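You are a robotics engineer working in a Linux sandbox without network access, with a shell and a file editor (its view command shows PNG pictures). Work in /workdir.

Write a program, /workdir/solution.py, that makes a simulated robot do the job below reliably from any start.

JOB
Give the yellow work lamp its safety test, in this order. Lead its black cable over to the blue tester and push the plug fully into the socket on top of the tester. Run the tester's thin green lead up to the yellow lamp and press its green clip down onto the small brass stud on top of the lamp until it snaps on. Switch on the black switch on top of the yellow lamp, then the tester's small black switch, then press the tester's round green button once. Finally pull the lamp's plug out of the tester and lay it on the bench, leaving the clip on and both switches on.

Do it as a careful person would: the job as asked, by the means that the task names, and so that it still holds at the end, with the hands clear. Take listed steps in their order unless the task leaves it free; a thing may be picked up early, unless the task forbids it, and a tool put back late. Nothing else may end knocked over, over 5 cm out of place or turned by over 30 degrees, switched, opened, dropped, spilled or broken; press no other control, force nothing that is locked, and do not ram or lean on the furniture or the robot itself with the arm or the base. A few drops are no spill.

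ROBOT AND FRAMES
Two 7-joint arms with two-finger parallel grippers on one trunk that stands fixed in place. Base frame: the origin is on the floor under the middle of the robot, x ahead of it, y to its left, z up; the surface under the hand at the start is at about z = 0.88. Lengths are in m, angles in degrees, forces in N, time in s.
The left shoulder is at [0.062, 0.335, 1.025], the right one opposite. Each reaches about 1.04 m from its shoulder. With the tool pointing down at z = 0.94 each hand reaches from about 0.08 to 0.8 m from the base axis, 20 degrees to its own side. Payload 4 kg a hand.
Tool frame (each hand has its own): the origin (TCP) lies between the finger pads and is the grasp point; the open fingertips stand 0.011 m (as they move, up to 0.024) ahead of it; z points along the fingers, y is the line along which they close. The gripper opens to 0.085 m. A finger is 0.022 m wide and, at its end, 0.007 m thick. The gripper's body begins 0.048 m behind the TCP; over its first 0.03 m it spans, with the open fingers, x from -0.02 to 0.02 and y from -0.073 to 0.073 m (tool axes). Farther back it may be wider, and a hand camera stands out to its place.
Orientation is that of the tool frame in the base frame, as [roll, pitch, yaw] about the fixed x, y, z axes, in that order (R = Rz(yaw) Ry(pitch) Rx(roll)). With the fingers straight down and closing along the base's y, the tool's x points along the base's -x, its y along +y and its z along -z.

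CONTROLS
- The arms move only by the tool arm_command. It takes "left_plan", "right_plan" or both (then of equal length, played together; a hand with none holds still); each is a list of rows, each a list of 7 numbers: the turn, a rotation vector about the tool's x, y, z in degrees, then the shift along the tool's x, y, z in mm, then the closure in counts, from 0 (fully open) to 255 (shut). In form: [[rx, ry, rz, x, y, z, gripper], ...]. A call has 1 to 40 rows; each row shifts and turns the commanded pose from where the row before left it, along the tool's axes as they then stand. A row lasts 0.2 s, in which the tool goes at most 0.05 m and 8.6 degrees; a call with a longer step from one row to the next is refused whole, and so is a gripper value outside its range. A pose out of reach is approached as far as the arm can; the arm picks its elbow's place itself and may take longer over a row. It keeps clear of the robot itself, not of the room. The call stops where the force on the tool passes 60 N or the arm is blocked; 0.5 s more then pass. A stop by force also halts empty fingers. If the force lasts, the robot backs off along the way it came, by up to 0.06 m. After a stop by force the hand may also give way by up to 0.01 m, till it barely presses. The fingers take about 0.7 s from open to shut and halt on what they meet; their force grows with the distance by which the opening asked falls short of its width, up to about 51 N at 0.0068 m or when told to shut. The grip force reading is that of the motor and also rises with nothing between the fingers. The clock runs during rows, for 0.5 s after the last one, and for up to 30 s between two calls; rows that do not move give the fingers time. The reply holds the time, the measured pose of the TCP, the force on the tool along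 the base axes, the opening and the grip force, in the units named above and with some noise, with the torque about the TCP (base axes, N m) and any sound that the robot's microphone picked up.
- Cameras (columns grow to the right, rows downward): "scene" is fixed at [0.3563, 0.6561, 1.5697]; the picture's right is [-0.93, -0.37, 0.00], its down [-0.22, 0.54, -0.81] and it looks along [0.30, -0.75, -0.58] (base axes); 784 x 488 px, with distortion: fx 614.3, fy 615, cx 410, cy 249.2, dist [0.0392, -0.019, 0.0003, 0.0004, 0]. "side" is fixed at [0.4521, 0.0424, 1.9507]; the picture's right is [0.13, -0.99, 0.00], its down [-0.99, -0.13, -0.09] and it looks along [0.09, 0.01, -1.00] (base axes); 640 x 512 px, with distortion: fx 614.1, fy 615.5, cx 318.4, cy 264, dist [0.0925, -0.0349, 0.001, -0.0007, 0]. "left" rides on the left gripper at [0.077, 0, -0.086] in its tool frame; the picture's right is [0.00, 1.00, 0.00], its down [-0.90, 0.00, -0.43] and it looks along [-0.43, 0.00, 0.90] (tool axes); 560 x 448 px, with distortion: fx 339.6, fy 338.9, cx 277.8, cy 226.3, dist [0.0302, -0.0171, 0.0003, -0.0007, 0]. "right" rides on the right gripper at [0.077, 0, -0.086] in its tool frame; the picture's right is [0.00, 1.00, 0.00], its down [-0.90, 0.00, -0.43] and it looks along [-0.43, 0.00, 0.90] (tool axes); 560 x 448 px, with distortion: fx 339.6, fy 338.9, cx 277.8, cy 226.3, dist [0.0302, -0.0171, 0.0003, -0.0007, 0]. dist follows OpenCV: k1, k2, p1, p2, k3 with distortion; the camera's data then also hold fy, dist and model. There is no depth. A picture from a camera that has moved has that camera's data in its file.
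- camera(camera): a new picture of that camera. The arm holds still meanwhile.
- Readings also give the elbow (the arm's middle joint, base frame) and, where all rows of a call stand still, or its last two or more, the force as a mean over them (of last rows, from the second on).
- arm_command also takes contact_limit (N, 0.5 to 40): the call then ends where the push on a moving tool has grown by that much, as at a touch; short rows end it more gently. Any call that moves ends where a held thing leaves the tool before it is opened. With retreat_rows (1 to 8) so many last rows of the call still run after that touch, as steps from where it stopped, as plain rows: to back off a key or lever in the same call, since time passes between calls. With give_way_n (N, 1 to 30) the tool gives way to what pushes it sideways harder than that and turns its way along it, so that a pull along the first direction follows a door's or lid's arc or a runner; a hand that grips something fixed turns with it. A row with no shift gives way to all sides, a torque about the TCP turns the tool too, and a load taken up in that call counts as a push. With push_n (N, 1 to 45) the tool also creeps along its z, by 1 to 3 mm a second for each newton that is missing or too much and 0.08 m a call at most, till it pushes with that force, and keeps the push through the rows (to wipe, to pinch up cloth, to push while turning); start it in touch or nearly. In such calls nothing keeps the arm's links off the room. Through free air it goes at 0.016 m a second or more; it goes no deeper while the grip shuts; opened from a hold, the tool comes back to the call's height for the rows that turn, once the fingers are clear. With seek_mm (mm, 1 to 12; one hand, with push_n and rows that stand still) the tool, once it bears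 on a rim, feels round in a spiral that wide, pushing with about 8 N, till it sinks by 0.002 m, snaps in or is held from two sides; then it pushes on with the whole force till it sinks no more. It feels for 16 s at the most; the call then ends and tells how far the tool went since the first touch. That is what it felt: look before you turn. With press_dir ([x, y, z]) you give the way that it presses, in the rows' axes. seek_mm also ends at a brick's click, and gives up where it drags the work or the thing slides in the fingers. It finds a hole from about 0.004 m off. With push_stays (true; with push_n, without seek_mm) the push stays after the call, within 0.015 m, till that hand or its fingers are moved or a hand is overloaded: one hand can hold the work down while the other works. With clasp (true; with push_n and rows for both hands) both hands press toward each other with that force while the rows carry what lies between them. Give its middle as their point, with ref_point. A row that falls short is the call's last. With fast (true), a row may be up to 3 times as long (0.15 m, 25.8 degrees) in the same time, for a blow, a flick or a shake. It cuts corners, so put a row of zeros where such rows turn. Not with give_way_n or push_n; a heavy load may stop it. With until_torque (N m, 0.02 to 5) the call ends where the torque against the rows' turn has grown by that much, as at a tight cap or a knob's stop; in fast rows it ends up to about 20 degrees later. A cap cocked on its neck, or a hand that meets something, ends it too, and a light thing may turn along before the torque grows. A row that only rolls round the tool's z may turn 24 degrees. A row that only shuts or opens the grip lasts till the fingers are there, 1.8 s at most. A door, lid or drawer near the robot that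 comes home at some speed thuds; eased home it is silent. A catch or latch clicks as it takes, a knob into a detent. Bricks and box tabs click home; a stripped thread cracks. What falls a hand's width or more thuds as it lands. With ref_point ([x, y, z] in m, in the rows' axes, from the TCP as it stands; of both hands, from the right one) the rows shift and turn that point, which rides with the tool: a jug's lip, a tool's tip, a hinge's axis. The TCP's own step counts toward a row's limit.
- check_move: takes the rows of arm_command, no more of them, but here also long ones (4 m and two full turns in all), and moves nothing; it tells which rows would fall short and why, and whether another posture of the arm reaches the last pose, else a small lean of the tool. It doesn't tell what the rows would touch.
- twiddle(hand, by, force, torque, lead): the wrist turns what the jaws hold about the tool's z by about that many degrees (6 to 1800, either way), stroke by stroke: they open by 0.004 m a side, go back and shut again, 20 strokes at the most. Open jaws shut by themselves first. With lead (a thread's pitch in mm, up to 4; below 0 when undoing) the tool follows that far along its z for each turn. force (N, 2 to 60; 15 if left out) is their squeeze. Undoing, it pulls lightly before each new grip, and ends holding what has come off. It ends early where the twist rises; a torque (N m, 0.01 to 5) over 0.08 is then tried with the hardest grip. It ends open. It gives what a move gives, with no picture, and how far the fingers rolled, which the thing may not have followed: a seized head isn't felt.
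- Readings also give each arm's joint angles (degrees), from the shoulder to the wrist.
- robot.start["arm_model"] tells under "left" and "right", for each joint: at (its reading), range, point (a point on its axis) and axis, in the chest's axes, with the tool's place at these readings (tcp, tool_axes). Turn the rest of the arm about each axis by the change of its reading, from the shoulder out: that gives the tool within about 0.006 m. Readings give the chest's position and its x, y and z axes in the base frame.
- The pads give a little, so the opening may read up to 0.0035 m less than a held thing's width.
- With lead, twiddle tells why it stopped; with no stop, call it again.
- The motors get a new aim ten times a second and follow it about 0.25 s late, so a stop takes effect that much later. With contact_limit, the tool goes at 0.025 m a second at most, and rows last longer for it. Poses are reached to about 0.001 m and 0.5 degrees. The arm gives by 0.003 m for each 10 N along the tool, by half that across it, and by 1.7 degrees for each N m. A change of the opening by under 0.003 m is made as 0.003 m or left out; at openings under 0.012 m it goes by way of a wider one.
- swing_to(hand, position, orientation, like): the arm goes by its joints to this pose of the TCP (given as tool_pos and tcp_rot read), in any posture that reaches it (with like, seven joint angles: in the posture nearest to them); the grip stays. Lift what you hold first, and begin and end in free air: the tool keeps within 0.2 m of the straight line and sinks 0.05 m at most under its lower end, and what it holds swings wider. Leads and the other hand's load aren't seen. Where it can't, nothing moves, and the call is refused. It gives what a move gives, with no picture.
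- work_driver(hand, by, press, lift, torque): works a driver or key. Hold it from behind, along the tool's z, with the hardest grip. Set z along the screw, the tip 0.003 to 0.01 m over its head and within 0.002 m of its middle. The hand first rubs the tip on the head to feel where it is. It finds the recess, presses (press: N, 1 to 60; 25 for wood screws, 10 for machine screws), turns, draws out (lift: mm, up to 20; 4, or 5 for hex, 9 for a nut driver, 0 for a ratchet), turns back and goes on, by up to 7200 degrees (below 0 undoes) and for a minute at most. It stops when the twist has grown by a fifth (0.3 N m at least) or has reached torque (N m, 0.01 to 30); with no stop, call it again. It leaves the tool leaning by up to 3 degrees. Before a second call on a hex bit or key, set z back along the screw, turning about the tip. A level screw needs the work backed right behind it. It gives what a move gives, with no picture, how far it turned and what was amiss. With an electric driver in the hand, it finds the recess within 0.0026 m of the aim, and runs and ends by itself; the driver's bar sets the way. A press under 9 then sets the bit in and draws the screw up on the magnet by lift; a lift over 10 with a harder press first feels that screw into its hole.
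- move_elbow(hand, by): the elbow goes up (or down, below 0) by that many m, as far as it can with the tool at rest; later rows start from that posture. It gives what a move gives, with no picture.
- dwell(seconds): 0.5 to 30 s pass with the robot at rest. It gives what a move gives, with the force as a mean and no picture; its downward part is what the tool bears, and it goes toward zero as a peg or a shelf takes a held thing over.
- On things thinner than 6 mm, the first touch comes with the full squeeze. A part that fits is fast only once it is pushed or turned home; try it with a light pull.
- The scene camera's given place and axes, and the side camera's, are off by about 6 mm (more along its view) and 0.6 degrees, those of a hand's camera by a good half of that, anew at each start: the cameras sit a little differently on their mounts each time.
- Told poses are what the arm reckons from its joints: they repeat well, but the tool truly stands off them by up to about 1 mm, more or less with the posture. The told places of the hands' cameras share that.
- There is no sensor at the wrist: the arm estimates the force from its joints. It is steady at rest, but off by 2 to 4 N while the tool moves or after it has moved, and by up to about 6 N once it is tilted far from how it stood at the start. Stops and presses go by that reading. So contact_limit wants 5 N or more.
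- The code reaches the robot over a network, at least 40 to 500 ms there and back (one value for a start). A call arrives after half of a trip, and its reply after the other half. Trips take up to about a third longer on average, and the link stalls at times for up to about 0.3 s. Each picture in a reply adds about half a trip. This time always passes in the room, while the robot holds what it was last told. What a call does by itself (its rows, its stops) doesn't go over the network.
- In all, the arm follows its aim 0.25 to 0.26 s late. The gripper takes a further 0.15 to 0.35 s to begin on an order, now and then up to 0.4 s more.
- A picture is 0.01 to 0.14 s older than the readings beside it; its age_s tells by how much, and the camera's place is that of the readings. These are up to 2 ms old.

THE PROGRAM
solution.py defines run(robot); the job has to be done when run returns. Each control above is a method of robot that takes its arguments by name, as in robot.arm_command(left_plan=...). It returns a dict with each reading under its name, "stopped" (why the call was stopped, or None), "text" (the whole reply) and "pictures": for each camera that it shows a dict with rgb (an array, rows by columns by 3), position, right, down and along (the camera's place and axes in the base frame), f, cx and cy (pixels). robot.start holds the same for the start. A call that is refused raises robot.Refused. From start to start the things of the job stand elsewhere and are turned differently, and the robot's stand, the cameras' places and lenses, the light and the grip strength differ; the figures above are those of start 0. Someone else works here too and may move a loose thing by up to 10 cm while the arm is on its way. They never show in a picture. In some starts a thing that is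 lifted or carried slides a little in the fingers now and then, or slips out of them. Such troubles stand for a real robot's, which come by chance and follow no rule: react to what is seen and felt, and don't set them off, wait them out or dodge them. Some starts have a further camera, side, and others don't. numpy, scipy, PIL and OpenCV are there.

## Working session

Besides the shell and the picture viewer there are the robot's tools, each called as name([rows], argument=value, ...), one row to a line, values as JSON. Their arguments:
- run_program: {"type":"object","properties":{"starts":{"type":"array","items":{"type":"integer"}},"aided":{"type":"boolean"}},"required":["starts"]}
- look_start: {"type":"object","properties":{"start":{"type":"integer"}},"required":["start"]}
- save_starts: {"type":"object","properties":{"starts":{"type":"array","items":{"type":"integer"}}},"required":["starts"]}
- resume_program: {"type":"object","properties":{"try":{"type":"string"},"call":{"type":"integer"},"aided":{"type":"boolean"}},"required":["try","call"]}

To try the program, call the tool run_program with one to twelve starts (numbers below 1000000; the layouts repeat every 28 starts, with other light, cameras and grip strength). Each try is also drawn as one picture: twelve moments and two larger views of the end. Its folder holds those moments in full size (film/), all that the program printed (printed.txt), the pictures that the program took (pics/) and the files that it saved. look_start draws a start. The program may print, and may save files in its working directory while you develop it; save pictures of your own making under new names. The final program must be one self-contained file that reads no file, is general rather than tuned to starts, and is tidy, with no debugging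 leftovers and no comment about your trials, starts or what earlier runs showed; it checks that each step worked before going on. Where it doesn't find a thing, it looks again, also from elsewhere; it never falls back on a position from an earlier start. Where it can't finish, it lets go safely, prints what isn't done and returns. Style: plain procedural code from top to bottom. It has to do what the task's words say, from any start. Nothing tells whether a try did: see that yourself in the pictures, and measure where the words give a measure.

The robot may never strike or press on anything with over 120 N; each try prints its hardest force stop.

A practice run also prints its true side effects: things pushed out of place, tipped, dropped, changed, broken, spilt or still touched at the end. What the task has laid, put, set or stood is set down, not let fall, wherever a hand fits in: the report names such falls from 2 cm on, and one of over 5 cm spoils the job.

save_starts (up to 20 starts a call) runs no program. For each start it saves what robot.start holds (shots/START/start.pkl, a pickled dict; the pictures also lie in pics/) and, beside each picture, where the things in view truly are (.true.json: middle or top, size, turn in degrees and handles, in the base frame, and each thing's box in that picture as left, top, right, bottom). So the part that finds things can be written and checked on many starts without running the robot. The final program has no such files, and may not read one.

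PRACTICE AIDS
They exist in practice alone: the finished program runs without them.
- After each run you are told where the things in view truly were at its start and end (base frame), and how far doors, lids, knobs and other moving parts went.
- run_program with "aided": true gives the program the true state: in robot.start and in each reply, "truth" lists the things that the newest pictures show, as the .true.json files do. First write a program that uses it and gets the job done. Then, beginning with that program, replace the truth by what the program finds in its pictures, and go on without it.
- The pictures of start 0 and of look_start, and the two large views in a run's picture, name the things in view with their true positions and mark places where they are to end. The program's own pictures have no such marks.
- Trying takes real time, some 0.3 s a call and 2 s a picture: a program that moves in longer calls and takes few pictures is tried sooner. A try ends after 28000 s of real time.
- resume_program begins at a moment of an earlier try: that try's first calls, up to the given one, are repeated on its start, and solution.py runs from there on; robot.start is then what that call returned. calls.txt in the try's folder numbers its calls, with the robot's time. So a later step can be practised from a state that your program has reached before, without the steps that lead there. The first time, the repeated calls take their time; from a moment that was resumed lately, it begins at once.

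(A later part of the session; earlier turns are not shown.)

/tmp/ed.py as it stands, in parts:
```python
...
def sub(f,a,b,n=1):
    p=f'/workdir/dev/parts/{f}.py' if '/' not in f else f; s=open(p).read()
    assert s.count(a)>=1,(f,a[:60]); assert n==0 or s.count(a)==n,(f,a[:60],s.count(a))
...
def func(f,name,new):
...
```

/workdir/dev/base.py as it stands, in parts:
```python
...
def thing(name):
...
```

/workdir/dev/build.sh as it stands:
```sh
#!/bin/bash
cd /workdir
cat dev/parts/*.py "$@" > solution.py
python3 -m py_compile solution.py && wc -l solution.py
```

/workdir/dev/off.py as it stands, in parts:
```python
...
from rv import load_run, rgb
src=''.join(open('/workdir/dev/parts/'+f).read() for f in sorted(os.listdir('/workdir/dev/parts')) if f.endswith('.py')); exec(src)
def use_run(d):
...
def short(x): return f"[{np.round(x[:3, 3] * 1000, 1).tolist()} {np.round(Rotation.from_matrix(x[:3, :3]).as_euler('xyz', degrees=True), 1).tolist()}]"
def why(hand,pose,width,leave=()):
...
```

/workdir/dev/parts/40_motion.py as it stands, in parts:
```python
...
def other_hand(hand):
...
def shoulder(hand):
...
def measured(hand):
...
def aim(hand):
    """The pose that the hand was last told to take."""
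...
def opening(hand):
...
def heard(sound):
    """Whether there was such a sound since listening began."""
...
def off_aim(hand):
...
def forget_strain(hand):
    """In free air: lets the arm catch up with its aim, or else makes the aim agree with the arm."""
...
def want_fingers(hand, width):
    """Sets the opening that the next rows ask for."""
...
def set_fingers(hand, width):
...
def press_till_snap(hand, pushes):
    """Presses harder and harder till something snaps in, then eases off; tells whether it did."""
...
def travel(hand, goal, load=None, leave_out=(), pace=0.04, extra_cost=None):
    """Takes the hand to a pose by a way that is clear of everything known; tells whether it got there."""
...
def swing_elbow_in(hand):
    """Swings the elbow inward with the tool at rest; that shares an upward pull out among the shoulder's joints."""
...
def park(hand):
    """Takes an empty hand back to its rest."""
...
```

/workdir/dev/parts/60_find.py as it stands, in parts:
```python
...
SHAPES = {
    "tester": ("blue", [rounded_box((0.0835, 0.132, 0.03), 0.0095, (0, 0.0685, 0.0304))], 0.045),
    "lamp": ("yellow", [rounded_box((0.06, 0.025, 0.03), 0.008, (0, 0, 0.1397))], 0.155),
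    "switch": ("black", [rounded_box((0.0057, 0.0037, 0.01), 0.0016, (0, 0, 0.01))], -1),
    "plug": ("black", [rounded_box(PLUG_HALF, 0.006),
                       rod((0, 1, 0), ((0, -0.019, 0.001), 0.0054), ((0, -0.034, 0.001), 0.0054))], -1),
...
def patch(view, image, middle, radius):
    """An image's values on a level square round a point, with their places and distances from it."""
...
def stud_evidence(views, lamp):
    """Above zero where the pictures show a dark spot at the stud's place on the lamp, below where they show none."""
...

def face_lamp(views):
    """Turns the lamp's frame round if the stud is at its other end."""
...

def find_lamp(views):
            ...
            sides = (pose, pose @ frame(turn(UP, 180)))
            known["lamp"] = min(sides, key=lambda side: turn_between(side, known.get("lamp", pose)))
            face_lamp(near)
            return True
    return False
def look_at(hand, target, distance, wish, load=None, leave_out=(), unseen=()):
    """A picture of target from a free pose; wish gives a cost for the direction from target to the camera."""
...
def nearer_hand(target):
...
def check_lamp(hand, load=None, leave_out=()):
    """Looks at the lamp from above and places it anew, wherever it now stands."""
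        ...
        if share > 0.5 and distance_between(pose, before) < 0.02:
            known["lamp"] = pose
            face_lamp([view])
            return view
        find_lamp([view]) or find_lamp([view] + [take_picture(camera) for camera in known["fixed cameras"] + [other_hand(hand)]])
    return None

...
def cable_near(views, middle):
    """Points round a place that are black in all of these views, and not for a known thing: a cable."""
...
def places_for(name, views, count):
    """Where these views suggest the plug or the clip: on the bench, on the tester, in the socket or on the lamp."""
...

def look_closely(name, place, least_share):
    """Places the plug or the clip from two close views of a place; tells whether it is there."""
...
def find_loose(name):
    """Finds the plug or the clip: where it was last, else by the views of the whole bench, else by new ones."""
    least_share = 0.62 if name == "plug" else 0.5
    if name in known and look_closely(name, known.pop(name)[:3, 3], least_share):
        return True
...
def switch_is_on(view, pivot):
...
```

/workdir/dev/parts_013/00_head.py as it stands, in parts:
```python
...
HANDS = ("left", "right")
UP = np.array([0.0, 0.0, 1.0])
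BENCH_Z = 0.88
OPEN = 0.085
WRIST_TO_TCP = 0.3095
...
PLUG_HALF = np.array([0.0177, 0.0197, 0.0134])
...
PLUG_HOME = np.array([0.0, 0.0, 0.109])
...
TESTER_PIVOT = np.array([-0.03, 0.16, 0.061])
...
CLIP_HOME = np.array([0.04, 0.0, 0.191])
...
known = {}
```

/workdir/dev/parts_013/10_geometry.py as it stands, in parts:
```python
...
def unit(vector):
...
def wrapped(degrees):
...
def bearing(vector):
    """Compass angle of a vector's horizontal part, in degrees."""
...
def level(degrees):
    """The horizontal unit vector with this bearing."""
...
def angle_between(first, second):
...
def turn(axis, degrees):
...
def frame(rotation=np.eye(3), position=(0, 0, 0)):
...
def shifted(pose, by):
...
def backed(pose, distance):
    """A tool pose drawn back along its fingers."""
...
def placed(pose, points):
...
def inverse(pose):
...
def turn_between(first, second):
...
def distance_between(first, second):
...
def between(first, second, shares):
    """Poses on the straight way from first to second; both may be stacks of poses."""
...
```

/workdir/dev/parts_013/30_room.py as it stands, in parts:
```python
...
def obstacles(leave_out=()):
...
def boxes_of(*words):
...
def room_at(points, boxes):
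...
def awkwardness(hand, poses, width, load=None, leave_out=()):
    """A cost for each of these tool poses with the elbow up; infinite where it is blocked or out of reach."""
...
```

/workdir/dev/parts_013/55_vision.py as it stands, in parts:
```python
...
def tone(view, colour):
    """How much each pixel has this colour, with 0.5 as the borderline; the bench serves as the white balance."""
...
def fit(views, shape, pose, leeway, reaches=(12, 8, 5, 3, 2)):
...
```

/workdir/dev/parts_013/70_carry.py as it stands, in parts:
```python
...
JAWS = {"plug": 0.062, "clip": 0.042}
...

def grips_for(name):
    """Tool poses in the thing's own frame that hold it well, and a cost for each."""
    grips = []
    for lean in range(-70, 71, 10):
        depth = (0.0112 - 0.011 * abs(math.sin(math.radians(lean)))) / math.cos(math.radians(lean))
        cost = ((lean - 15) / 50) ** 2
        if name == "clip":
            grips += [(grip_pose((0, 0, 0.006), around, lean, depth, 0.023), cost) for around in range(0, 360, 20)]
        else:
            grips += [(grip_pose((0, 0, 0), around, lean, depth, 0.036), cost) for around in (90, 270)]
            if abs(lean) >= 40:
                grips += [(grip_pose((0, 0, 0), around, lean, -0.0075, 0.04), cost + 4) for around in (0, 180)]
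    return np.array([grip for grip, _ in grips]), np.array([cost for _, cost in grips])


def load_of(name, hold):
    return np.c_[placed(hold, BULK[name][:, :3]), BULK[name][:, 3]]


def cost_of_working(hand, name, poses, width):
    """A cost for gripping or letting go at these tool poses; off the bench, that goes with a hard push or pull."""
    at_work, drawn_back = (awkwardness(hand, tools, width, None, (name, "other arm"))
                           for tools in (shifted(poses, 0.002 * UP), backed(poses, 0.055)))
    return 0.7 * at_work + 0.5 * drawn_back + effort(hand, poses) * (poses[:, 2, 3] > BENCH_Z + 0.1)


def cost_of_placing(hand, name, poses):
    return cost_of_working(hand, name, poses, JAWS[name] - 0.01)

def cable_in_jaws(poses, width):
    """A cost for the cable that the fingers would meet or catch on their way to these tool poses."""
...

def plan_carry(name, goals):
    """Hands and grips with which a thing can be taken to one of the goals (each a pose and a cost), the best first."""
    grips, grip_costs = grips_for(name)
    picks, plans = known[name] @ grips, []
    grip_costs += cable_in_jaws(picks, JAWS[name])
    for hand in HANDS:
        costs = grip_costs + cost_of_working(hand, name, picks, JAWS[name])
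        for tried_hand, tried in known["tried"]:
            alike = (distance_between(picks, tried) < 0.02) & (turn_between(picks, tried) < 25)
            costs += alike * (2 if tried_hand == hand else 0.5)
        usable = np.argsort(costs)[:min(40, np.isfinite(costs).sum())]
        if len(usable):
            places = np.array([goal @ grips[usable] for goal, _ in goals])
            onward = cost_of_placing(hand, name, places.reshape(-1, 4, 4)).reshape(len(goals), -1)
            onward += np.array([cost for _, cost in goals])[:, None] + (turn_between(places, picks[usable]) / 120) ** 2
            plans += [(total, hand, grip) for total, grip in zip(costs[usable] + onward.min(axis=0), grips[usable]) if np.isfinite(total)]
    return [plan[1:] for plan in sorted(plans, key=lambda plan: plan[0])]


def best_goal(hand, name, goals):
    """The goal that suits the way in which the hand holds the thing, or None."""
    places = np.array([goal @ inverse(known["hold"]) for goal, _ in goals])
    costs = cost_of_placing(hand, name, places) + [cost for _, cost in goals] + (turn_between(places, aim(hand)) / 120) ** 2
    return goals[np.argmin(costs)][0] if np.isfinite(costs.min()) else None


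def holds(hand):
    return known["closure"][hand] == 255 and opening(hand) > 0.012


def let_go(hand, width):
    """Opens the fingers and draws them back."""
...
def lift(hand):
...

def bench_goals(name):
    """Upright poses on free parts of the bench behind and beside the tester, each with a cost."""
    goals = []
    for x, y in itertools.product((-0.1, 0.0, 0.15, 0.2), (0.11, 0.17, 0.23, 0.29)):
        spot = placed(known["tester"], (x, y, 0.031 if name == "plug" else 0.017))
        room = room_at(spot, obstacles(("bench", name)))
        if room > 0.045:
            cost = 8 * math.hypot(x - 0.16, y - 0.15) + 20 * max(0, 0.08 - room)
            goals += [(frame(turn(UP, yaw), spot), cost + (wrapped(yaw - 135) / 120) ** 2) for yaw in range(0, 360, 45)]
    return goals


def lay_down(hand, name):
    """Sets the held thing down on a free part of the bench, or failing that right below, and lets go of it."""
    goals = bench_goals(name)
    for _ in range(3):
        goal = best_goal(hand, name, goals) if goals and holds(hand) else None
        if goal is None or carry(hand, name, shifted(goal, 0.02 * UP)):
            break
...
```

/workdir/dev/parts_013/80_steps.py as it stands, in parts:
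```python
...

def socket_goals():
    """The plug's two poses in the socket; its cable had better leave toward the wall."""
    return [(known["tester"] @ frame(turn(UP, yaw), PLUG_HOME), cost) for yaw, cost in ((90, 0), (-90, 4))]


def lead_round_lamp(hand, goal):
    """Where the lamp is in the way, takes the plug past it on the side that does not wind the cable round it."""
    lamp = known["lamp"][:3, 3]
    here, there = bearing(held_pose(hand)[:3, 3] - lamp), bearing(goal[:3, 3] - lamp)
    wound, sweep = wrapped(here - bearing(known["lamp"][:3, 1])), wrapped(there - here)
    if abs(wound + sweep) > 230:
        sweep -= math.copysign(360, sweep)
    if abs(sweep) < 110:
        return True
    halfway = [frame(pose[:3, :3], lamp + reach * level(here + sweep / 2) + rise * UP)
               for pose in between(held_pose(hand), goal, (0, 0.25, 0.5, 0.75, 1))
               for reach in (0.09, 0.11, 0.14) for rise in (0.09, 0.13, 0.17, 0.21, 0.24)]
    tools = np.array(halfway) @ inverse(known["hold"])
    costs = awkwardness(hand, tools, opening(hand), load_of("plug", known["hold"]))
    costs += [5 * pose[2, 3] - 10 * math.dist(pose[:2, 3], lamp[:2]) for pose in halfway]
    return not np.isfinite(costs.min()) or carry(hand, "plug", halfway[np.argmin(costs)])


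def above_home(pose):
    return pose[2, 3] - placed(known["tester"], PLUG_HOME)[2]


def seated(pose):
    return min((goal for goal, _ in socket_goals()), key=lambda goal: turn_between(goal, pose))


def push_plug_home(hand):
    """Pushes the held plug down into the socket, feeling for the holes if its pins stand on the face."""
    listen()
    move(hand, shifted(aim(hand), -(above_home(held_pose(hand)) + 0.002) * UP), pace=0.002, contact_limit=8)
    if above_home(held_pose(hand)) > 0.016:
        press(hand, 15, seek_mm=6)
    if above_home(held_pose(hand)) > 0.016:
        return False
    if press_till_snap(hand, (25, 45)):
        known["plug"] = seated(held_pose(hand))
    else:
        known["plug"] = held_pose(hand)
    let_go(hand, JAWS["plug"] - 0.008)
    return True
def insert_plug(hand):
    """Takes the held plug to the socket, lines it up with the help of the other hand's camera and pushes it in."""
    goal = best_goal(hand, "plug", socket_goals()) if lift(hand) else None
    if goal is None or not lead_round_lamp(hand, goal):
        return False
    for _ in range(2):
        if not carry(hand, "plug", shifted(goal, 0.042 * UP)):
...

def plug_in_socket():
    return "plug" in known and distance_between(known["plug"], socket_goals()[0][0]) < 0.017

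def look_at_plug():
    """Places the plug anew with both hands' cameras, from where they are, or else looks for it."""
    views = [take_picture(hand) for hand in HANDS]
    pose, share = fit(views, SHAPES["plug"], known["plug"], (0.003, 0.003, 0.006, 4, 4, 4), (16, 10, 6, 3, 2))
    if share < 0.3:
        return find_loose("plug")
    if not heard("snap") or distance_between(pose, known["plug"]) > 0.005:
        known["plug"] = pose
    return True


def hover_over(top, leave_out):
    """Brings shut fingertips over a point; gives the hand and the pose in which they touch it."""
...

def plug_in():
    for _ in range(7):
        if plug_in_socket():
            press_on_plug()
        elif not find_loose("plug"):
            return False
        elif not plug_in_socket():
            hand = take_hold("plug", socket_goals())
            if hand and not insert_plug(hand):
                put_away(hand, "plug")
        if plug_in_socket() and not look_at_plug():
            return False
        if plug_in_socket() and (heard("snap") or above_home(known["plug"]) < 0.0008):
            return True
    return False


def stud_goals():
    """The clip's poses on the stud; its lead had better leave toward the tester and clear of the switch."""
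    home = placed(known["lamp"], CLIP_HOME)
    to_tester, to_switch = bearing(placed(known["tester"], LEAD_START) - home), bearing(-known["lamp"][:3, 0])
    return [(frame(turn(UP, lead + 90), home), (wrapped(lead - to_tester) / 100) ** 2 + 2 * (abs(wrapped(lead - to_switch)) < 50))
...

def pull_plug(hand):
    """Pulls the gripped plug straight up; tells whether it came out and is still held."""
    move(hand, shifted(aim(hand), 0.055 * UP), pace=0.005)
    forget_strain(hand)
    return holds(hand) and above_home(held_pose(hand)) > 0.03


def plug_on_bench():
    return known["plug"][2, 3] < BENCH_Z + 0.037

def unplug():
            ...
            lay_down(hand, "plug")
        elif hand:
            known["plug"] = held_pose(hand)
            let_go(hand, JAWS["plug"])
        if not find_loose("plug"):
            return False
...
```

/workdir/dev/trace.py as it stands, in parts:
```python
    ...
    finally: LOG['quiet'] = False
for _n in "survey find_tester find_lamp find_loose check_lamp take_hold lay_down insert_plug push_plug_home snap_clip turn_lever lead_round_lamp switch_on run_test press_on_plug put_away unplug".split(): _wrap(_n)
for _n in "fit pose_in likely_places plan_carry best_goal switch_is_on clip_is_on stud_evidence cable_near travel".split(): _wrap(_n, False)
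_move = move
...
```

```bash
cd /workdir; cat > /tmp/e2.py <<'E'
import sys; sys.path.insert(0,'/workdir/dev')
from ed import *
# ---- finding
func('60_find','look_closely','''
def socket_goals():
    """The plug's two poses in the socket, each with a cost; its cable had better leave toward the wall."""
    return [(known["tester"] @ frame(turn(UP, yaw), PLUG_HOME), cost) for yaw, cost in ((90, 0), (-90, 4))]


def plug_in_socket():
    return "plug" in known and distance_between(known["plug"], socket_goals()[0][0]) < 0.017


def socket_is_filled(views):
    """Whether it is black where the top of a seated plug would be; that holds also with the cable lying across."""
    top = placed(known["tester"], PLUG_HOME + PLUG_HALF * UP)
    patches = [patch(view, tone(view, "black"), top, 0.011) for view in views]
    shares = [np.mean(black > 0.3) for black, _, away in patches if away is not None]
    return len(shares) > 0 and min(shares) > 0.8


def close_views(hand, place):
    """A view of a place from above and another from well aside."""
    first = look_at(hand, place, 0.2, from_above)
    if first is None:
        return []
    sight = first["pose"][:3, 3] - place
    second = look_at(hand, place, 0.2, lambda ways: (np.maximum(42 - angle_between(ways, sight), 0) / 12) ** 2)
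    return [view for view in (first, second) if view]


def map_cable(hand, name, views):
    """Notes where the black cable runs near a thing; beside the clip, a third view tells that more exactly."""
    middle = known[name][:3, 3]
    known["cable"] = cable_near(views, middle)
    if name == "clip" and np.sum(np.linalg.norm(known["cable"] - middle, axis=1) < 0.04) > 10:
        across = unit(np.cross(*(view["pose"][:3, 3] - middle for view in views)))
        third = look_at(hand, middle, 0.22, lambda ways: (np.maximum(0.55 - np.abs(ways @ across), 0) / 0.12) ** 2,
                        unseen=(name,))
        if third:
            known["cable"] = cable_near(views + [third], middle)


def look_closely(name, place, least_share, allowance=0.0):
    """Places the plug or the clip from close views of a place; tells whether it is there.

    That share of its outline has to fit, less the allowance if it lies right at the place.
    """
    hand = nearer_hand(place)
    want_fingers(hand, OPEN)
    if distance_between(aim(other_hand(hand)), frame(position=place)) < 0.35:
        park(other_hand(hand))
    views = close_views(hand, place)
    for near in places_for(name, views, 2) if views else []:
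        pose, share = pose_in(views, name, near)
        share += allowance * (math.dist(pose[:3, 3], place) < 0.03)
        if share > least_share and room_at(pose[:3, 3], obstacles()) > 0.005:
            known[name] = pose
            break
    if name == "plug" and name not in known and socket_is_filled(views):
        fits = [fit(views, SHAPES[name], goal, (0.001, 0.001, 0.005, 2, 2, 2)) for goal, _ in socket_goals()]
        known[name] = max(fits, key=lambda entry: entry[1])[0]
    if name in known:
        map_cable(hand, name, views)
    return name in known
''')
sub('60_find','look_closely(name, known.pop(name)[:3, 3], least_share):','look_closely(name, known.pop(name)[:3, 3], least_share, 0.15):')
# ---- carrying
func('70_carry','grips_for','''
def grips_for(name):
    """Tool poses in the thing's own frame that hold it well, and a cost for each."""
    grips = []
    for lean in range(-70, 71, 10):
        depth = (0.0112 - 0.011 * abs(math.sin(math.radians(lean)))) / math.cos(math.radians(lean))
        cost = ((lean - 15) / 50) ** 2
        if name == "clip":
            grips += [(grip_pose((0, 0, 0.006), around, lean, depth, 0.023), cost) for around in range(0, 360, 20)]
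        else:
            grips += [(grip_pose((0, 0, 0), around, lean, depth, 0.036), cost) for around in (90, 270)]
    if name == "plug":
        for around, side, lean in itertools.product((0, 180), (-1, 1), range(40, 141, 10)):
            grips.append((grip_pose((0, 0, 0), around, side * lean, -0.0075, 0.04), 4 + (lean / 60) ** 2))
    return np.array([grip for grip, _ in grips]), np.array([cost for _, cost in grips])


def width_in(name, grip):
    """The opening that the jaws read when they hold nothing but the thing."""
    return 0.0222 if name == "clip" else 0.0402 if abs(grip[1, 1]) > 0.7 else 0.0363


def skewed(grips, skews):
    """Each grip turned round the thing by each skew (degrees about the tool's axes); closing jaws set it straight."""
    return np.array([[frame(Rotation.from_rotvec(grip[:3, :3] @ skew, degrees=True).as_matrix()) @ grip
                      for skew in skews] for grip in grips])
''')
func('70_carry','cable_in_jaws','''
def cable_in_jaws(pose, width):
    """A cost for the cable that the fingers would meet on their way to this pose, and more if it runs across them."""
    x, y, z = placed(inverse(pose), known["cable"]).T
    near = (np.abs(x) < 0.025) & (np.abs(y) < width / 2 + 0.009) & (z > -0.1) & (z < 0.026)
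    if near.sum() < 5:
        return 0.0
    course = np.linalg.eigh(np.cov(x[near], y[near]))[1][:, -1]
    return math.sqrt(np.clip((0.016 - np.abs(x[near])) / 0.008, 0, 1).sum()) * (0.3 + course[0] ** 2)


def cost_of_picking(hand, name, poses):
    """A cost for gripping a thing at these tool poses; the socket takes a pull that needs the wrist near the body."""
    costs = cost_of_working(hand, name, poses, JAWS[name])
    for index in np.flatnonzero(np.isfinite(costs)):
        costs[index] += cable_in_jaws(poses[index], JAWS[name])
    for tried_hand, tried in known["tried"]:
        alike = (distance_between(poses, tried) < 0.02) & (turn_between(poses, tried) < 25)
        costs += alike * (2 if tried_hand == hand else 0.5)
    if name == "plug" and plug_in_socket():
        wrists = backed(poses, WRIST_TO_TCP)[:, :2, 3]
        costs += ((np.linalg.norm(wrists - shoulder(hand)[:2], axis=1) - 0.44) / 0.04) ** 2
    return costs
''')
func('70_carry','plan_carry','''
def plan_carry(name, goals):
    """Ways to take a thing to one of the goals (each a pose and a cost), the best first.

    Each is a hand, the tool's pose for closing on the thing and its pose once shut, both in the thing's frame.
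    """
    grips, grip_costs = grips_for(name)
    angles = (0, -18, 18) if name == "plug" and not plug_in_socket() else (0,)
    skews = np.array(list(itertools.product(angles, (0,), angles)))
    picks, plans = skewed(grips, skews), []
    for hand in HANDS:
        costs = cost_of_picking(hand, name, known[name] @ picks.reshape(-1, 4, 4)).reshape(len(grips), -1)
        costs += grip_costs[:, None] + np.abs(skews).sum(axis=1) / 6
        skew, costs = costs.argmin(axis=1), costs.min(axis=1)
        usable = np.argsort(costs)[:min(40, np.isfinite(costs).sum())]
        if len(usable) and goals:
            places = np.array([goal @ grips[usable] for goal, _ in goals])
            onward = cost_of_placing(hand, name, places.reshape(-1, 4, 4)).reshape(len(goals), -1)
            onward += np.array([[cost] for _, cost in goals])
            onward += (turn_between(places, known[name] @ grips[usable]) / 120) ** 2
            plans += [(costs[index] + rest, hand, picks[index, skew[index]], grips[index])
                      for index, rest in zip(usable, onward.min(axis=0)) if np.isfinite(rest)]
    return [plan[1:] for plan in sorted(plans, key=lambda plan: plan[0])]
''')
func('70_carry','holds','''
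def holds(hand):
    """Whether the jaws are shut on the thing last gripped."""
    return known["closure"][hand] == 255 and opening(hand) > 0.75 * known["grip width"]
''')
func('70_carry','take_hold','''
def close_on(hand, name, pick, grip):
    """From just above the thing, places it once more and grips it; tells whether it alone is in the jaws."""
    view = take_picture(hand)
    if name == "plug" and plug_in_socket() and socket_is_filled([view]):
        pose = known[name]
    else:
        pose, share = fit([view], SHAPES[name], known[name], (0.002, 0.002, 0.001, 1, 1, 2), (14, 8, 5, 3, 2))
        if share < 0.3:
            return False
    if move(hand, backed(pose @ pick, 0.035), pose @ pick, pace=0.005, contact_limit=12) and not off_aim(hand):
        set_fingers(hand, 0)
        if abs(opening(hand) - width_in(name, grip)) < 0.0017:
            known.update({"hold": inverse(grip), "held": name, "grip width": opening(hand), "taken from": pose})
            del known[name]
            return True
    let_go(hand, JAWS[name])
    return False


def take_hold(name, goals):
    """Grips the plug or the clip, fit for one of the goals or else for a better place; gives the hand, or None."""
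    for hand, pick, grip in (plan_carry(name, goals) or plan_carry(name, bench_goals(name)))[:4]:
        want_fingers(hand, JAWS[name])
        if distance_between(aim(other_hand(hand)), known[name]) < 0.35:
            park(other_hand(hand))
        if travel(hand, backed(known[name] @ pick, 0.055)):
            if name == "plug" and plug_in_socket():
                swing_elbow_in(hand)
            if close_on(hand, name, pick, grip):
                return hand
            known["tried"].append((hand, known[name] @ pick))
            return None
        known["tried"].append((hand, known[name] @ pick))
    return None
''')
func('70_carry','bench_goals','')
sub('70_carry','def holds(hand):','''def bench_goals(name):
    """Poses on free parts of the bench behind and beside the tester, each with a cost; the plug may lie on its side."""
    stances = [(np.eye(3), 0.031 if name == "plug" else 0.017, 0)]
    if name == "plug":
        stances += [(turn((0, 1, 0), roll), PLUG_HALF[0], 8) for roll in (-90, 90)]
    goals = []
    for x, y, (stance, height, cost) in itertools.product((-0.1, 0.0, 0.15, 0.2), (0.11, 0.17, 0.23, 0.29), stances):
        spot = placed(known["tester"], (x, y, height))
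        room = room_at(spot, obstacles(("bench", name)))
        if room > 0.045:
            cost += 8 * math.hypot(x - 0.16, y - 0.15) + 20 * max(0, 0.08 - room)
            for yaw in range(0, 360, 45) if stance[2, 2] > 0.5 else (90, 270):
                rotation = turn(UP, yaw) @ stance
                goals.append((frame(rotation, spot), cost + (wrapped(yaw - 135) / 120) ** 2 + 4 * rotation[0, 2]))
    return goals


def holds(hand):''')
func('70_carry','lay_down','''
def lead_round_lamp(hand, goal):
    """Where the lamp is in the way, takes the plug past it on the side that does not wind the cable round it."""
    lamp = known["lamp"][:3, 3]
    here, there = bearing(held_pose(hand)[:3, 3] - lamp), bearing(goal[:3, 3] - lamp)
    wound, sweep = wrapped(here - bearing(known["lamp"][:3, 1])), wrapped(there - here)
    if abs(wound + sweep) > 230:
        sweep -= math.copysign(360, sweep)
    if abs(sweep) < 110:
        return True
    halfway = [frame(pose[:3, :3], lamp + reach * level(here + sweep / 2) + rise * UP)
               for pose in between(held_pose(hand), goal, (0, 0.25, 0.5, 0.75, 1))
               for reach in (0.09, 0.11, 0.14) for rise in (0.09, 0.13, 0.17, 0.21, 0.24)]
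    tools = np.array(halfway) @ inverse(known["hold"])
    costs = awkwardness(hand, tools, opening(hand), load_of("plug", known["hold"]))
    costs += [5 * pose[2, 3] - 10 * math.dist(pose[:2, 3], lamp[:2]) for pose in halfway]
    return not np.isfinite(costs.min()) or carry(hand, "plug", halfway[np.argmin(costs)])


def lay_down(hand, name):
    """Sets the held thing down on a free part of the bench, or failing that right below, and lets go of it."""
    goals = bench_goals(name)
    if name == "clip" and known["taken from"][2, 3] < BENCH_Z + 0.03:
        goals.append((known["taken from"], -5))
    for _ in range(3):
        goal = best_goal(hand, name, goals) if goals and holds(hand) else None
        if goal is None or carry(hand, name, shifted(goal, 0.02 * UP)):
            break
        goals = [entry for entry in goals if distance_between(entry[0], goal) > 0.01]
    if holds(hand):
        move(hand, shifted(aim(hand), (BENCH_Z + 0.005 - held_pose(hand)[2, 3]) * UP), pace=0.003, contact_limit=6)
    if holds(hand):
        known[name] = held_pose(hand)
    let_go(hand, JAWS[name])
''')
# ---- steps
func('80_steps','socket_goals','')
func('80_steps','lead_round_lamp','')
func('80_steps','plug_in_socket','')
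sub('80_steps','''    goal = best_goal(hand, "plug", socket_goals()) if lift(hand) else None
    if goal is None or not lead_round_lamp(hand, goal):
        return False
''','''    goal = best_goal(hand, "plug", socket_goals())
    if not (lift(hand) and lead_round_lamp(hand, socket_goals()[0][0] if goal is None else goal)) or goal is None:
        return False
''')
func('80_steps','look_at_plug','''
def look_at_plug():
    """Checks on the plug in the socket with both hands' cameras, from where they are, or else looks for it."""
    views = [take_picture(hand) for hand in HANDS]
    if heard("snap") and socket_is_filled(views):
        return True
    pose, share = fit(views, SHAPES["plug"], known["plug"], (0.003, 0.003, 0.006, 4, 4, 4), (16, 10, 6, 3, 2))
    if share < 0.3:
        return socket_is_filled(views) or find_loose("plug")
    known["plug"] = pose
    return True
''')
func('80_steps','plug_in','''
def plug_in():
    """The plug is home once it snaps in, or when it looks home and hard presses bring no snap."""
    presses = 0
    for _ in range(9):
        if plug_in_socket():
            press_on_plug()
            presses += 1
        elif not find_loose("plug"):
            return False
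        elif not plug_in_socket():
            hand = take_hold("plug", socket_goals())
            if hand and not insert_plug(hand):
                put_away(hand, "plug")
        if plug_in_socket() and not look_at_plug():
            return False
        if plug_in_socket() and (heard("snap") or presses > 2 and above_home(known["plug"]) < 0.002):
            known["plug"] = seated(known["plug"])
            return True
    return False
''')
sub('80_steps','''    if press_till_snap(hand, (25, 45)):
        known["plug"] = seated(held_pose(hand))
    else:
        known["plug"] = held_pose(hand)
''','''    press_till_snap(hand, (25, 45))
    known["plug"] = held_pose(hand)
''')
sub('80_steps','''        if press_till_snap(hand, (25, 45)):
            known["plug"] = seated(known["plug"])
''','''        press_till_snap(hand, (25, 45))
''')
func('80_steps','pull_plug','''
def pull_plug(hand):
    """Pulls the gripped plug straight up; tells whether it came out and is still held."""
    start = aim(hand)
    if move(hand, shifted(start, 0.024 * UP), pace=0.003):
        move(hand, shifted(start, 0.055 * UP), pace=0.008)
    forget_strain(hand)
    return holds(hand) and above_home(held_pose(hand)) > 0.03
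''')
sub('80_steps','''        elif hand:
            known["plug"] = held_pose(hand)
            let_go(hand, JAWS["plug"])
''','''        elif hand:
            known["plug"] = held_pose(hand) if holds(hand) else known["taken from"]
            let_go(hand, JAWS["plug"])
''')
func('99_run','run','''
def still_set():
    """Whether the clip and both switches have stayed on."""
    hand = nearer_hand(placed(known["tester"], TESTER_PIVOT))
    park(other_hand(hand))
    tester = look_at(hand, placed(known["tester"], TESTER_PIVOT), 0.24, from_above, unseen=("tester switch",))
    hand = nearer_hand(known["lamp"][:3, 3])
    park(other_hand(hand))
    lamp = check_lamp(hand)
    if not (tester and lamp):
        return False
    return clip_is_on(lamp) and switch_is_on(lamp, pivot_of("lamp")) and switch_is_on(tester, pivot_of("tester"))


def clear_away():
    """Lays down whatever is still held and takes both hands out of the way."""
    for hand in HANDS:
        if holds(hand):
            lay_down(hand, known["held"])
    for hand in HANDS:
        park(hand)


def run(robot):
    start = robot.start
    known.clear()
    known.update({"robot": robot, "reading": start, "model": start["arm_model"],
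                  "chest": np.array(start["chest position"]), "random": np.random.default_rng(0),
                  "fixed cameras": [camera for camera in start["pictures"] if camera not in HANDS],
                  "closure": dict.fromkeys(HANDS, 0), "grip width": OPEN, "mount error": {}, "gain": {},
                  "sounds": [], "tried": [], "clip is on": False})
    known["aim"] = {hand: measured(hand) for hand in HANDS}
    steps = [("find the tester and the lamp", get_ready),
             ("plug the lamp into the tester", plug_in),
             ("snap the clip onto the stud", clip_on),
             ("switch the lamp on", lambda: switch_on("lamp")),
             ("switch the tester on", lambda: switch_on("tester")),
             ("press the test button", run_test),
             ("unplug the lamp and lay the plug on the bench", unplug),
             ("see that the clip and both switches are still on", still_set)]
    try:
        while steps and steps[0][1]():
            print("Done:", steps.pop(0)[0])
    except (robot.Refused, ArithmeticError, LookupError, ValueError, cv2.error) as trouble:
        print("Giving up:", repr(trouble))
    for words, _ in steps:
        print("Not done:", words)
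    clear_away()
''')
E
python3 /tmp/e2.py; grep -n "known\[\"clip\"\]" dev/parts/*.py; dev/build.sh dev/trace.py
```

```text
dev/parts/30_room.py:18:        boxes["clip"] = box(known["clip"], (-0.014, -0.014, -0.017), (0.014, 0.014, 0.019))
dev/parts/80_steps.py:132:            known["clip"] = goal
dev/parts/80_steps.py:140:    pose, share = fit([view], SHAPES["clip"], known["clip"], (0.002, 0.002, 0.002, 2, 2, 20), (12, 8, 5, 3, 2))
dev/parts/80_steps.py:141:    return share > 0.3 and distance_between(pose, known["clip"]) < 0.005
dev/parts/80_steps.py:148:        if heard("snap") and np.linalg.norm(known["clip"][:3, 3] - placed(known["lamp"], CLIP_HOME)) < 0.006:
dev/parts/80_steps.py:214:            known["clip"] = frame(known["clip"][:3, :3], placed(known["lamp"], CLIP_HOME))
1808 solution.py
```

```bash
cd /workdir; cat > /tmp/e3.py <<'E'
import sys; sys.path.insert(0,'/workdir/dev')
from ed import *
sub('70_carry','''            for yaw in range(0, 360, 45) if stance[2, 2] > 0.5 else (90, 270):
                rotation = turn(UP, yaw) @ stance
                goals.append((frame(rotation, spot), cost + (wrapped(yaw - 135) / 120) ** 2 + 4 * rotation[0, 2]))
''','''            for yaw in range(0, 360, 45) if stance[2, 2] > 0.5 else (90, 180):
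                rotation = turn(UP, yaw) @ stance
                goals.append((frame(rotation, spot), cost + (wrapped(yaw - 135) / 120) ** 2 + 4 * rotation[0, 2]))
''')
sub('70_carry','''        alike = (distance_between(poses, tried) < 0.02) & (turn_between(poses, tried) < 25)
        costs += alike * (2 if tried_hand == hand else 0.5)
''','''        alike = (distance_between(poses, tried) < 0.02) * np.clip(1.5 - turn_between(poses, tried) / 22, 0, 2)
        costs += alike * (2.5 if tried_hand == hand else 0.5)
''')
sub('80_steps','''        elif hand:
            known["plug"] = held_pose(hand) if''','''        elif hand:
            known["tried"].append((hand, aim(hand)))
            known["plug"] = held_pose(hand) if''')
func('60_find','face_lamp','''
def place_lamp(pose, views):
    """Notes the lamp's pose: with the clip, once that is on, and till then turned round if the stud is opposite."""
    turned = pose @ frame(turn(UP, 180))
    if known["clip is on"]:
        known["clip"] = pose @ inverse(known["lamp"]) @ known["clip"]
    elif stud_evidence(views, turned) > stud_evidence(views, pose) + 0.04:
        pose = turned
    known["lamp"] = pose
''')
sub('60_find','''            known["lamp"] = min(sides, key=lambda side: turn_between(side, known.get("lamp", pose)))
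            face_lamp(near)
''','''            place_lamp(min(sides, key=lambda side: turn_between(side, known.get("lamp", pose))), near)
''')
sub('60_find','''            known["lamp"] = pose
            face_lamp([view])
''','''            place_lamp(pose, [view])
''')
sub('60_find','''        find_lamp([view]) or find_lamp([view] + [take_picture(camera) for camera in known["fixed cameras"] + [other_hand(hand)]])
''','''        if not find_lamp([view]):
            find_lamp([view] + [take_picture(camera) for camera in known["fixed cameras"] + [other_hand(hand)]])
''')
sub('80_steps','''            known["clip"] = frame(known["clip"][:3, :3], placed(known["lamp"], CLIP_HOME))
''','')
sub('80_steps','''        known["lamp"] = pose
''','''        place_lamp(pose, [])
''')
E
python3 /tmp/e3.py; wc -l dev/parts/*.py; cat > /tmp/t6.py <<'E'
exec(open('/workdir/dev/off.py').read())
import time
for s in (15,20,1,8,19):
    V=use_run(f'/workdir/runs/013_start{s}'); known['cable']=known.get('cable',np.zeros((0,3)))
    if 'plug' not in known: known['plug']=socket_goals()[0][0]
    print(s, short(known['plug']), len(known['cable']))
    for g in (socket_goals(), bench_goals('plug')):
        t=time.time(); P=plan_carry('plug',g); print(len(g),len(P),round(time.time()-t,1))
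        for h,p,gr in P[:3]: print('   ',h,short(known['plug']@p),short(gr),round(float(turn_between(p,gr))),why(h,known['plug']@p,0.062,('plug',)))
E
python3 /tmp/t6.py
```

```text
   65 dev/parts/00_head.py
   97 dev/parts/10_geometry.py
   94 dev/parts/20_arm.py
  120 dev/parts/30_room.py
  221 dev/parts/40_motion.py
   80 dev/parts/50_camera.py
  174 dev/parts/55_vision.py
  287 dev/parts/60_find.py
  242 dev/parts/70_carry.py
  291 dev/parts/80_steps.py
   61 dev/parts/99_run.py
 1732 total
15 [[795.3, 186.4, 910.7] [-2.2, 0.0, -39.9]] 1175
2 1 0.1
    left [[776.4, 191.5, 932.3] [-164.8, -39.9, -38.0]] [[-18.8, 0.0, 22.4] [180.0, -40.0, 0.0]] 18 wrist 0.538 q [9, 40, -1, 87, -17, 12, 39] room 0.019 other lamp yoke ball 26
60 9 0.2
    left [[791.3, 187.6, 922.7] [162.0, -7.8, 50.1]] [[-0.0, -2.2, 12.6] [180.0, -10.0, 90.0]] 18 wrist 0.667 q [10, 53, 0, 49, -3, 59, -58] room 0.014 bench ball 11
    left [[793.0, 188.8, 921.2] [162.0, 2.2, 50.1]] [[0.0, 0.0, 11.0] [180.0, 0.0, 90.0]] 18 wrist 0.695 q [6, 58, 0, 37, -12, 71, -54] room 0.013 bench ball 14
    left [[789.3, 186.0, 923.6] [162.0, -17.8, 50.1]] [[-0.0, -4.9, 13.4] [180.0, -20.0, 90.0]] 18 wrist 0.641 q [14, 49, 0, 59, 10, 49, -67] room 0.015 bench ball 11
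20 [[738.1, 132.0, 901.4] [1.6, 72.6, -142.8]] 529
2 5 0.2
    right [[723.1, 132.4, 926.4] [154.7, -18.6, 54.5]] [[-22.4, 0.0, 18.8] [180.0, 50.0, 180.0]] 25 wrist 0.708 q [43, 63, 0, 32, 24, 64, 1] room 0.003 lamp yoke ball 8
    left [[727.8, 136.0, 928.4] [-161.5, 12.6, -144.2]] [[-25.3, 0.0, 14.6] [180.0, -60.0, 0.0]] 18 wrist 0.614 q [15, 43, 0, 69, -3, 46, 133] room 0.003 lamp yoke ball 19
    left [[723.1, 132.4, 926.4] [-154.7, 18.6, -125.5]] [[-22.4, 0.0, 18.8] [180.0, -50.0, 0.0]] 25 wrist 0.570 q [21, 40, 0, 81, 19, 32, 95] room 0.003 lamp yoke ball 19
60 9 0.3
    left [[727.8, 136.0, 928.4] [161.5, -12.6, 35.8]] [[-25.3, 0.0, 14.6] [180.0, 60.0, 180.0]] 18 wrist 0.614 q [15, 43, 0, 69, -3, 46, -47] room 0.003 lamp yoke ball 8
    left [[731.7, 138.8, 929.1] [161.5, -2.6, 35.7]] [[-27.4, 0.0, 10.0] [180.0, 70.0, 180.0]] 18 wrist 0.651 q [11, 48, 0, 58, -12, 60, -42] room 0.015 lamp yoke ball 8
    left [[723.1, 132.4, 926.4] [154.7, -18.6, 54.5]] [[-22.4, 0.0, 18.8] [180.0, 50.0, 180.0]] 25 wrist 0.570 q [21, 40, 0, 81, 19, 32, -85] room 0.003 lamp yoke ball 8
1 [[649.7, -195.4, 988.4] [0.3, -1.1, 90.6]] 123
2 32 0.1
    right [[639.0, -195.7, 1001.3] [-178.6, -39.7, -0.3]] [[0.0, 10.8, 12.9] [-180.0, -40.0, -90.0]] 0 wrist 0.459 q [18, 20, -1, 105, 34, 19, -47] room 0.005 socket ball 0
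    right [[642.0, -195.7, 1001.9] [-178.8, -29.7, -0.0]] [[0.0, 7.8, 13.5] [-180.0, -30.0, -90.0]] 0 wrist 0.514 q [16, 23, 0, 93, 12, 35, -24] room 0.005 socket ball 0
    right [[639.0, -195.7, 1001.3] [178.6, 39.7, 179.7]] [[0.0, 10.8, 12.9] [180.0, 40.0, 90.0]] 0 wrist 0.459 q [18, 20, -1, 105, 34, 19, 133] room 0.005 socket ball 14
120 28 0.5
    right [[639.0, -195.7, 1001.3] [-178.6, -39.7, -0.3]] [[0.0, 10.8, 12.9] [-180.0, -40.0, -90.0]] 0 wrist 0.459 q [18, 20, -1, 105, 34, 19, -47] room 0.005 socket ball 0
    right [[642.0, -195.7, 1001.9] [-178.8, -29.7, -0.0]] [[0.0, 7.8, 13.5] [-180.0, -30.0, -90.0]] 0 wrist 0.514 q [16, 23, 0, 93, 12, 35, -24] room 0.005 socket ball 0
    right [[639.0, -195.7, 1001.3] [178.6, 39.7, 179.7]] [[0.0, 10.8, 12.9] [180.0, 40.0, 90.0]] 0 wrist 0.459 q [18, 20, -1, 105, 34, 19, 133] room 0.005 socket ball 14
8 [[649.8, -193.9, 987.8] [-0.2, -1.8, 90.9]] 170
2 32 0.1
    right [[638.9, -194.4, 1000.6] [-177.6, -40.2, -0.7]] [[0.0, 10.8, 12.9] [-180.0, -40.0, -90.0]] 0 wrist 0.448 q [18, 20, -1, 106, 34, 18, -47] room 0.004 socket ball 0
    right [[641.9, -194.4, 1001.3] [-177.9, -30.2, -0.2]] [[0.0, 7.8, 13.5] [-180.0, -30.0, -90.0]] 0 wrist 0.503 q [16, 23, 0, 94, 11, 34, -24] room 0.004 socket ball 0
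    right [[644.9, -194.4, 1001.2] [-178.1, -20.2, 0.2]] [[0.0, 4.9, 13.4] [180.0, -20.0, -90.0]] 0 wrist 0.557 q [14, 28, 0, 81, 4, 51, -16] room 0.004 socket ball 0
120 29 0.5
    right [[638.9, -194.4, 1000.6] [-177.6, -40.2, -0.7]] [[0.0, 10.8, 12.9] [-180.0, -40.0, -90.0]] 0 wrist 0.448 q [18, 20, -1, 106, 34, 18, -47] room 0.004 socket ball 0
    right [[641.9, -194.4, 1001.3] [-177.9, -30.2, -0.2]] [[0.0, 7.8, 13.5] [-180.0, -30.0, -90.0]] 0 wrist 0.503 q [16, 23, 0, 94, 11, 34, -24] room 0.004 socket ball 0
    right [[638.9, -194.4, 1000.6] [177.6, 40.2, 179.3]] [[0.0, 10.8, 12.9] [180.0, 40.0, 90.0]] 0 wrist 0.448 q [18, 20, -1, 106, 34, 18, 133] room 0.004 socket ball 14
19 [[548.9, -193.9, 988.9] [-0.0, 0.1, 90.0]] 1939
2 35 0.1
    right [[546.7, -193.8, 1001.4] [179.9, -10.0, 0.1]] [[0.0, 2.2, 12.6] [180.0, -10.0, -90.0]] 0 wrist 0.538 q [17, 22, 0, 88, 4, 60, -19] room 0.006 socket ball 11
    right [[544.0, -193.8, 1002.3] [179.9, -20.0, 0.1]] [[0.0, 4.9, 13.4] [180.0, -20.0, -90.0]] 0 wrist 0.487 q [20, 16, 0, 99, 9, 46, -25] room 0.006 socket ball 11
    right [[548.9, -193.8, 999.9] [179.9, -0.0, 0.0]] [[0.0, 0.0, 11.0] [180.0, 0.0, -90.0]] 0 wrist 0.586 q [16, 29, 0, 76, 0, 75, -15] room 0.005 socket ball 14
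48 32 0.4
    right [[546.7, -193.8, 1001.4] [179.9, -10.0, 0.1]] [[0.0, 2.2, 12.6] [180.0, -10.0, -90.0]] 0 wrist 0.538 q [17, 22, 0, 88, 4, 60, -19] room 0.006 socket ball 11
    right [[544.0, -193.8, 1002.3] [179.9, -20.0, 0.1]] [[0.0, 4.9, 13.4] [180.0, -20.0, -90.0]] 0 wrist 0.487 q [20, 16, 0, 99, 9, 46, -25] room 0.006 socket ball 11
    right [[546.7, -193.8, 1001.4] [-179.9, 10.0, -179.9]] [[0.0, 2.2, 12.6] [180.0, 10.0, 90.0]] 0 wrist 0.538 q [17, 22, 0, 88, 4, 60, 161] room 0.006 socket ball 3
```

```bash
cd /workdir; cat > /tmp/t7.py <<'E'
exec(open('/workdir/dev/off.py').read().replace("exec(src)","exec(src.replace('return [plan[1:] for plan in sorted','return [plan for plan in sorted'))"))
import glob
T=[]
for d in sorted(glob.glob('/workdir/runs/013_start*')):
    V=use_run(d); T.append(known['tester']); print(d[-7:],short(known['tester']),short(known['lamp']),short(known['other lamp']) if 'other lamp' in known else None)
rng=np.random.default_rng(1); known['cable']=np.zeros((0,3)); known.pop('clip',None)
res=[]
for k in range(120):
    known['tester']=T[rng.integers(len(T))]
    while True:
        L=[np.r_[rng.uniform(0.4,0.88),rng.uniform(0.0,0.4),BENCH_Z] for _ in range(2)]
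        P=np.r_[rng.uniform(0.68,0.93),rng.uniform(-0.19,0.25),BENCH_Z+0.031]
        known['lamp'],known['other lamp']=[frame(turn(UP,rng.uniform(0,360)),l) for l in L]
        known.pop('plug',None)
        if np.linalg.norm(L[0]-L[1])>0.2 and min(np.linalg.norm((P-l)[:2]) for l in L)>0.125 and room_at(P,obstacles(('bench',)))>0.04 and min(room_at(l+0.03*UP,boxes_of('tester','plate')) for l in L)>0.09: break
    R=turn(UP,rng.uniform(0,360))
    if rng.random()<0.1: R=R@turn((0,1,0),rng.choice([-72,72])); P[2]=BENCH_Z+0.021
    else: R=R@turn((1,0,0),rng.uniform(0,20))
    known['plug']=frame(R,P)
    a=plan_carry('plug',socket_goals()); b=plan_carry('plug',bench_goals('plug'))
    res.append((a[0][0] if a else np.inf,b[0][0] if b else np.inf))
    if not a or a[0][0]>20: print(k,np.round(res[-1],1),short(known['plug']),[np.round(l[:2],2).tolist() for l in L])
res=np.array(res); print(np.round(np.sort(res[:,0]),0)); print(np.isinf(res).mean(axis=0))
E
python3 /tmp/t7.py
```

```text
_start1 [[648.5, -194.5, 879.9] [-0.0, -0.0, -0.1]] [[546.0, 395.8, 879.9] [0.0, -0.0, 104.5]] [[705.0, 430.0, 880.0] [0.0, 0.0, 90.0]]
start13 [[550.3, -194.5, 880.0] [-0.0, -0.0, 0.1]] [[609.4, 126.3, 880.2] [0.0, -0.0, 87.8]] [[595.0, 415.0, 880.0] [0.0, 0.0, 90.0]]
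start15 [[599.0, -244.3, 879.9] [-0.0, 0.0, -0.3]] [[717.1, 75.5, 880.1] [-0.0, -0.0, 166.7]] [[655.0, 375.0, 880.0] [0.0, 0.0, 90.0]]
start18 [[649.9, -194.4, 879.8] [-0.1, -0.0, -0.0]] [[548.5, 277.4, 880.0] [0.0, -0.0, -0.2]] [[705.0, 425.0, 880.0] [0.0, 0.0, 90.0]]
start19 [[548.9, -194.1, 879.9] [-0.1, -0.0, 0.0]] [[720.4, 60.2, 880.2] [0.0, -0.0, -136.7]] [[600.0, 395.0, 880.0] [0.0, 0.0, 80.0]]
start20 [[549.1, -245.0, 880.1] [0.0, -0.0, -0.1]] [[765.1, 6.8, 880.0] [-0.0, -0.0, -55.5]] [[600.0, 370.0, 880.0] [0.0, 0.0, 90.0]]
start21 [[549.7, -194.8, 879.9] [-0.1, -0.0, 0.2]] [[417.1, 316.3, 879.6] [0.0, 0.0, -8.3]] [[595.0, 420.0, 880.0] [0.0, 0.0, 90.0]]
start23 [[600.0, -194.6, 879.8] [-0.1, -0.0, -0.0]] [[475.9, 389.3, 880.0] [0.0, -0.0, 108.6]] [[650.0, 425.0, 880.0] [0.0, 0.0, 90.0]]
start26 [[549.1, -243.6, 879.9] [-0.0, 0.0, 0.1]] [[527.1, 163.7, 880.0] [-0.0, -0.0, -177.5]] [[605.0, 375.0, 880.0] [0.0, 0.0, 90.0]]
start27 [[597.2, -196.4, 879.9] [-0.0, 0.0, -0.0]] [[498.1, 218.1, 880.0] [0.0, 0.0, 168.5]] [[655.0, 425.0, 880.0] [0.0, 0.0, 90.0]]
_start3 [[549.2, -193.2, 879.9] [-0.0, 0.0, -0.1]] [[623.9, 268.1, 880.0] [0.0, -0.0, 141.4]] [[600.0, 425.0, 880.0] [0.0, 0.0, 80.0]]
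_start8 [[647.7, -195.6, 880.0] [-0.0, 0.0, -0.2]] [[555.9, 241.9, 879.9] [0.0, -0.0, 44.7]] [[705.0, 425.0, 880.0] [0.0, 0.0, 90.0]]
1 [inf 3.4] [[730.3, 244.8, 911.0] [7.6, 0.0, -129.1]] [[0.65, 0.12], [0.59, 0.38]]
21 [inf  7.] [[881.5, 76.6, 911.0] [13.1, 0.0, 46.9]] [[0.75, 0.14], [0.42, 0.05]]
30 [inf inf] [[786.5, -181.3, 911.0] [5.9, 0.0, 9.4]] [[0.8, 0.19], [0.48, 0.35]]
58 [ inf 14.9] [[771.8, -171.9, 901.0] [0.0, 72.0, 52.3]] [[0.84, 0.32], [0.46, 0.22]]
63 [inf inf] [[799.3, -176.3, 901.0] [-0.0, 72.0, 79.2]] [[0.63, 0.29], [0.72, 0.04]]
100 [ inf 20.3] [[792.6, -5.3, 901.0] [0.0, 72.0, -93.9]] [[0.45, 0.33], [0.64, 0.2]]
[ 1.  1.  1.  1.  2.  2.  2.  2.  2.  3.  3.  3.  3.  3.  3.  3.  3.  3.
  3.  3.  4.  4.  4.  4.  4.  4.  4.  4.  4.  5.  5.  5.  5.  5.  5.  5.
  5.  5.  5.  5.  5.  5.  5.  5.  5.  5.  5.  5.  6.  6.  6.  6.  6.  6.
  6.  6.  6.  6.  6.  6.  6.  6.  6.  6.  6.  6.  6.  6.  6.  6.  7.  7.
  7.  7.  7.  7.  7.  7.  7.  7.  7.  7.  7.  8.  8.  8.  9.  9.  9.  9.
  9.  9.  9.  9.  9.  9.  9. 10. 10. 10. 10. 11. 11. 12. 12. 13. 13. 13.
 14. 15. 16. 16. 16. 16. inf inf inf inf inf inf]
[0.05  0.025]
```

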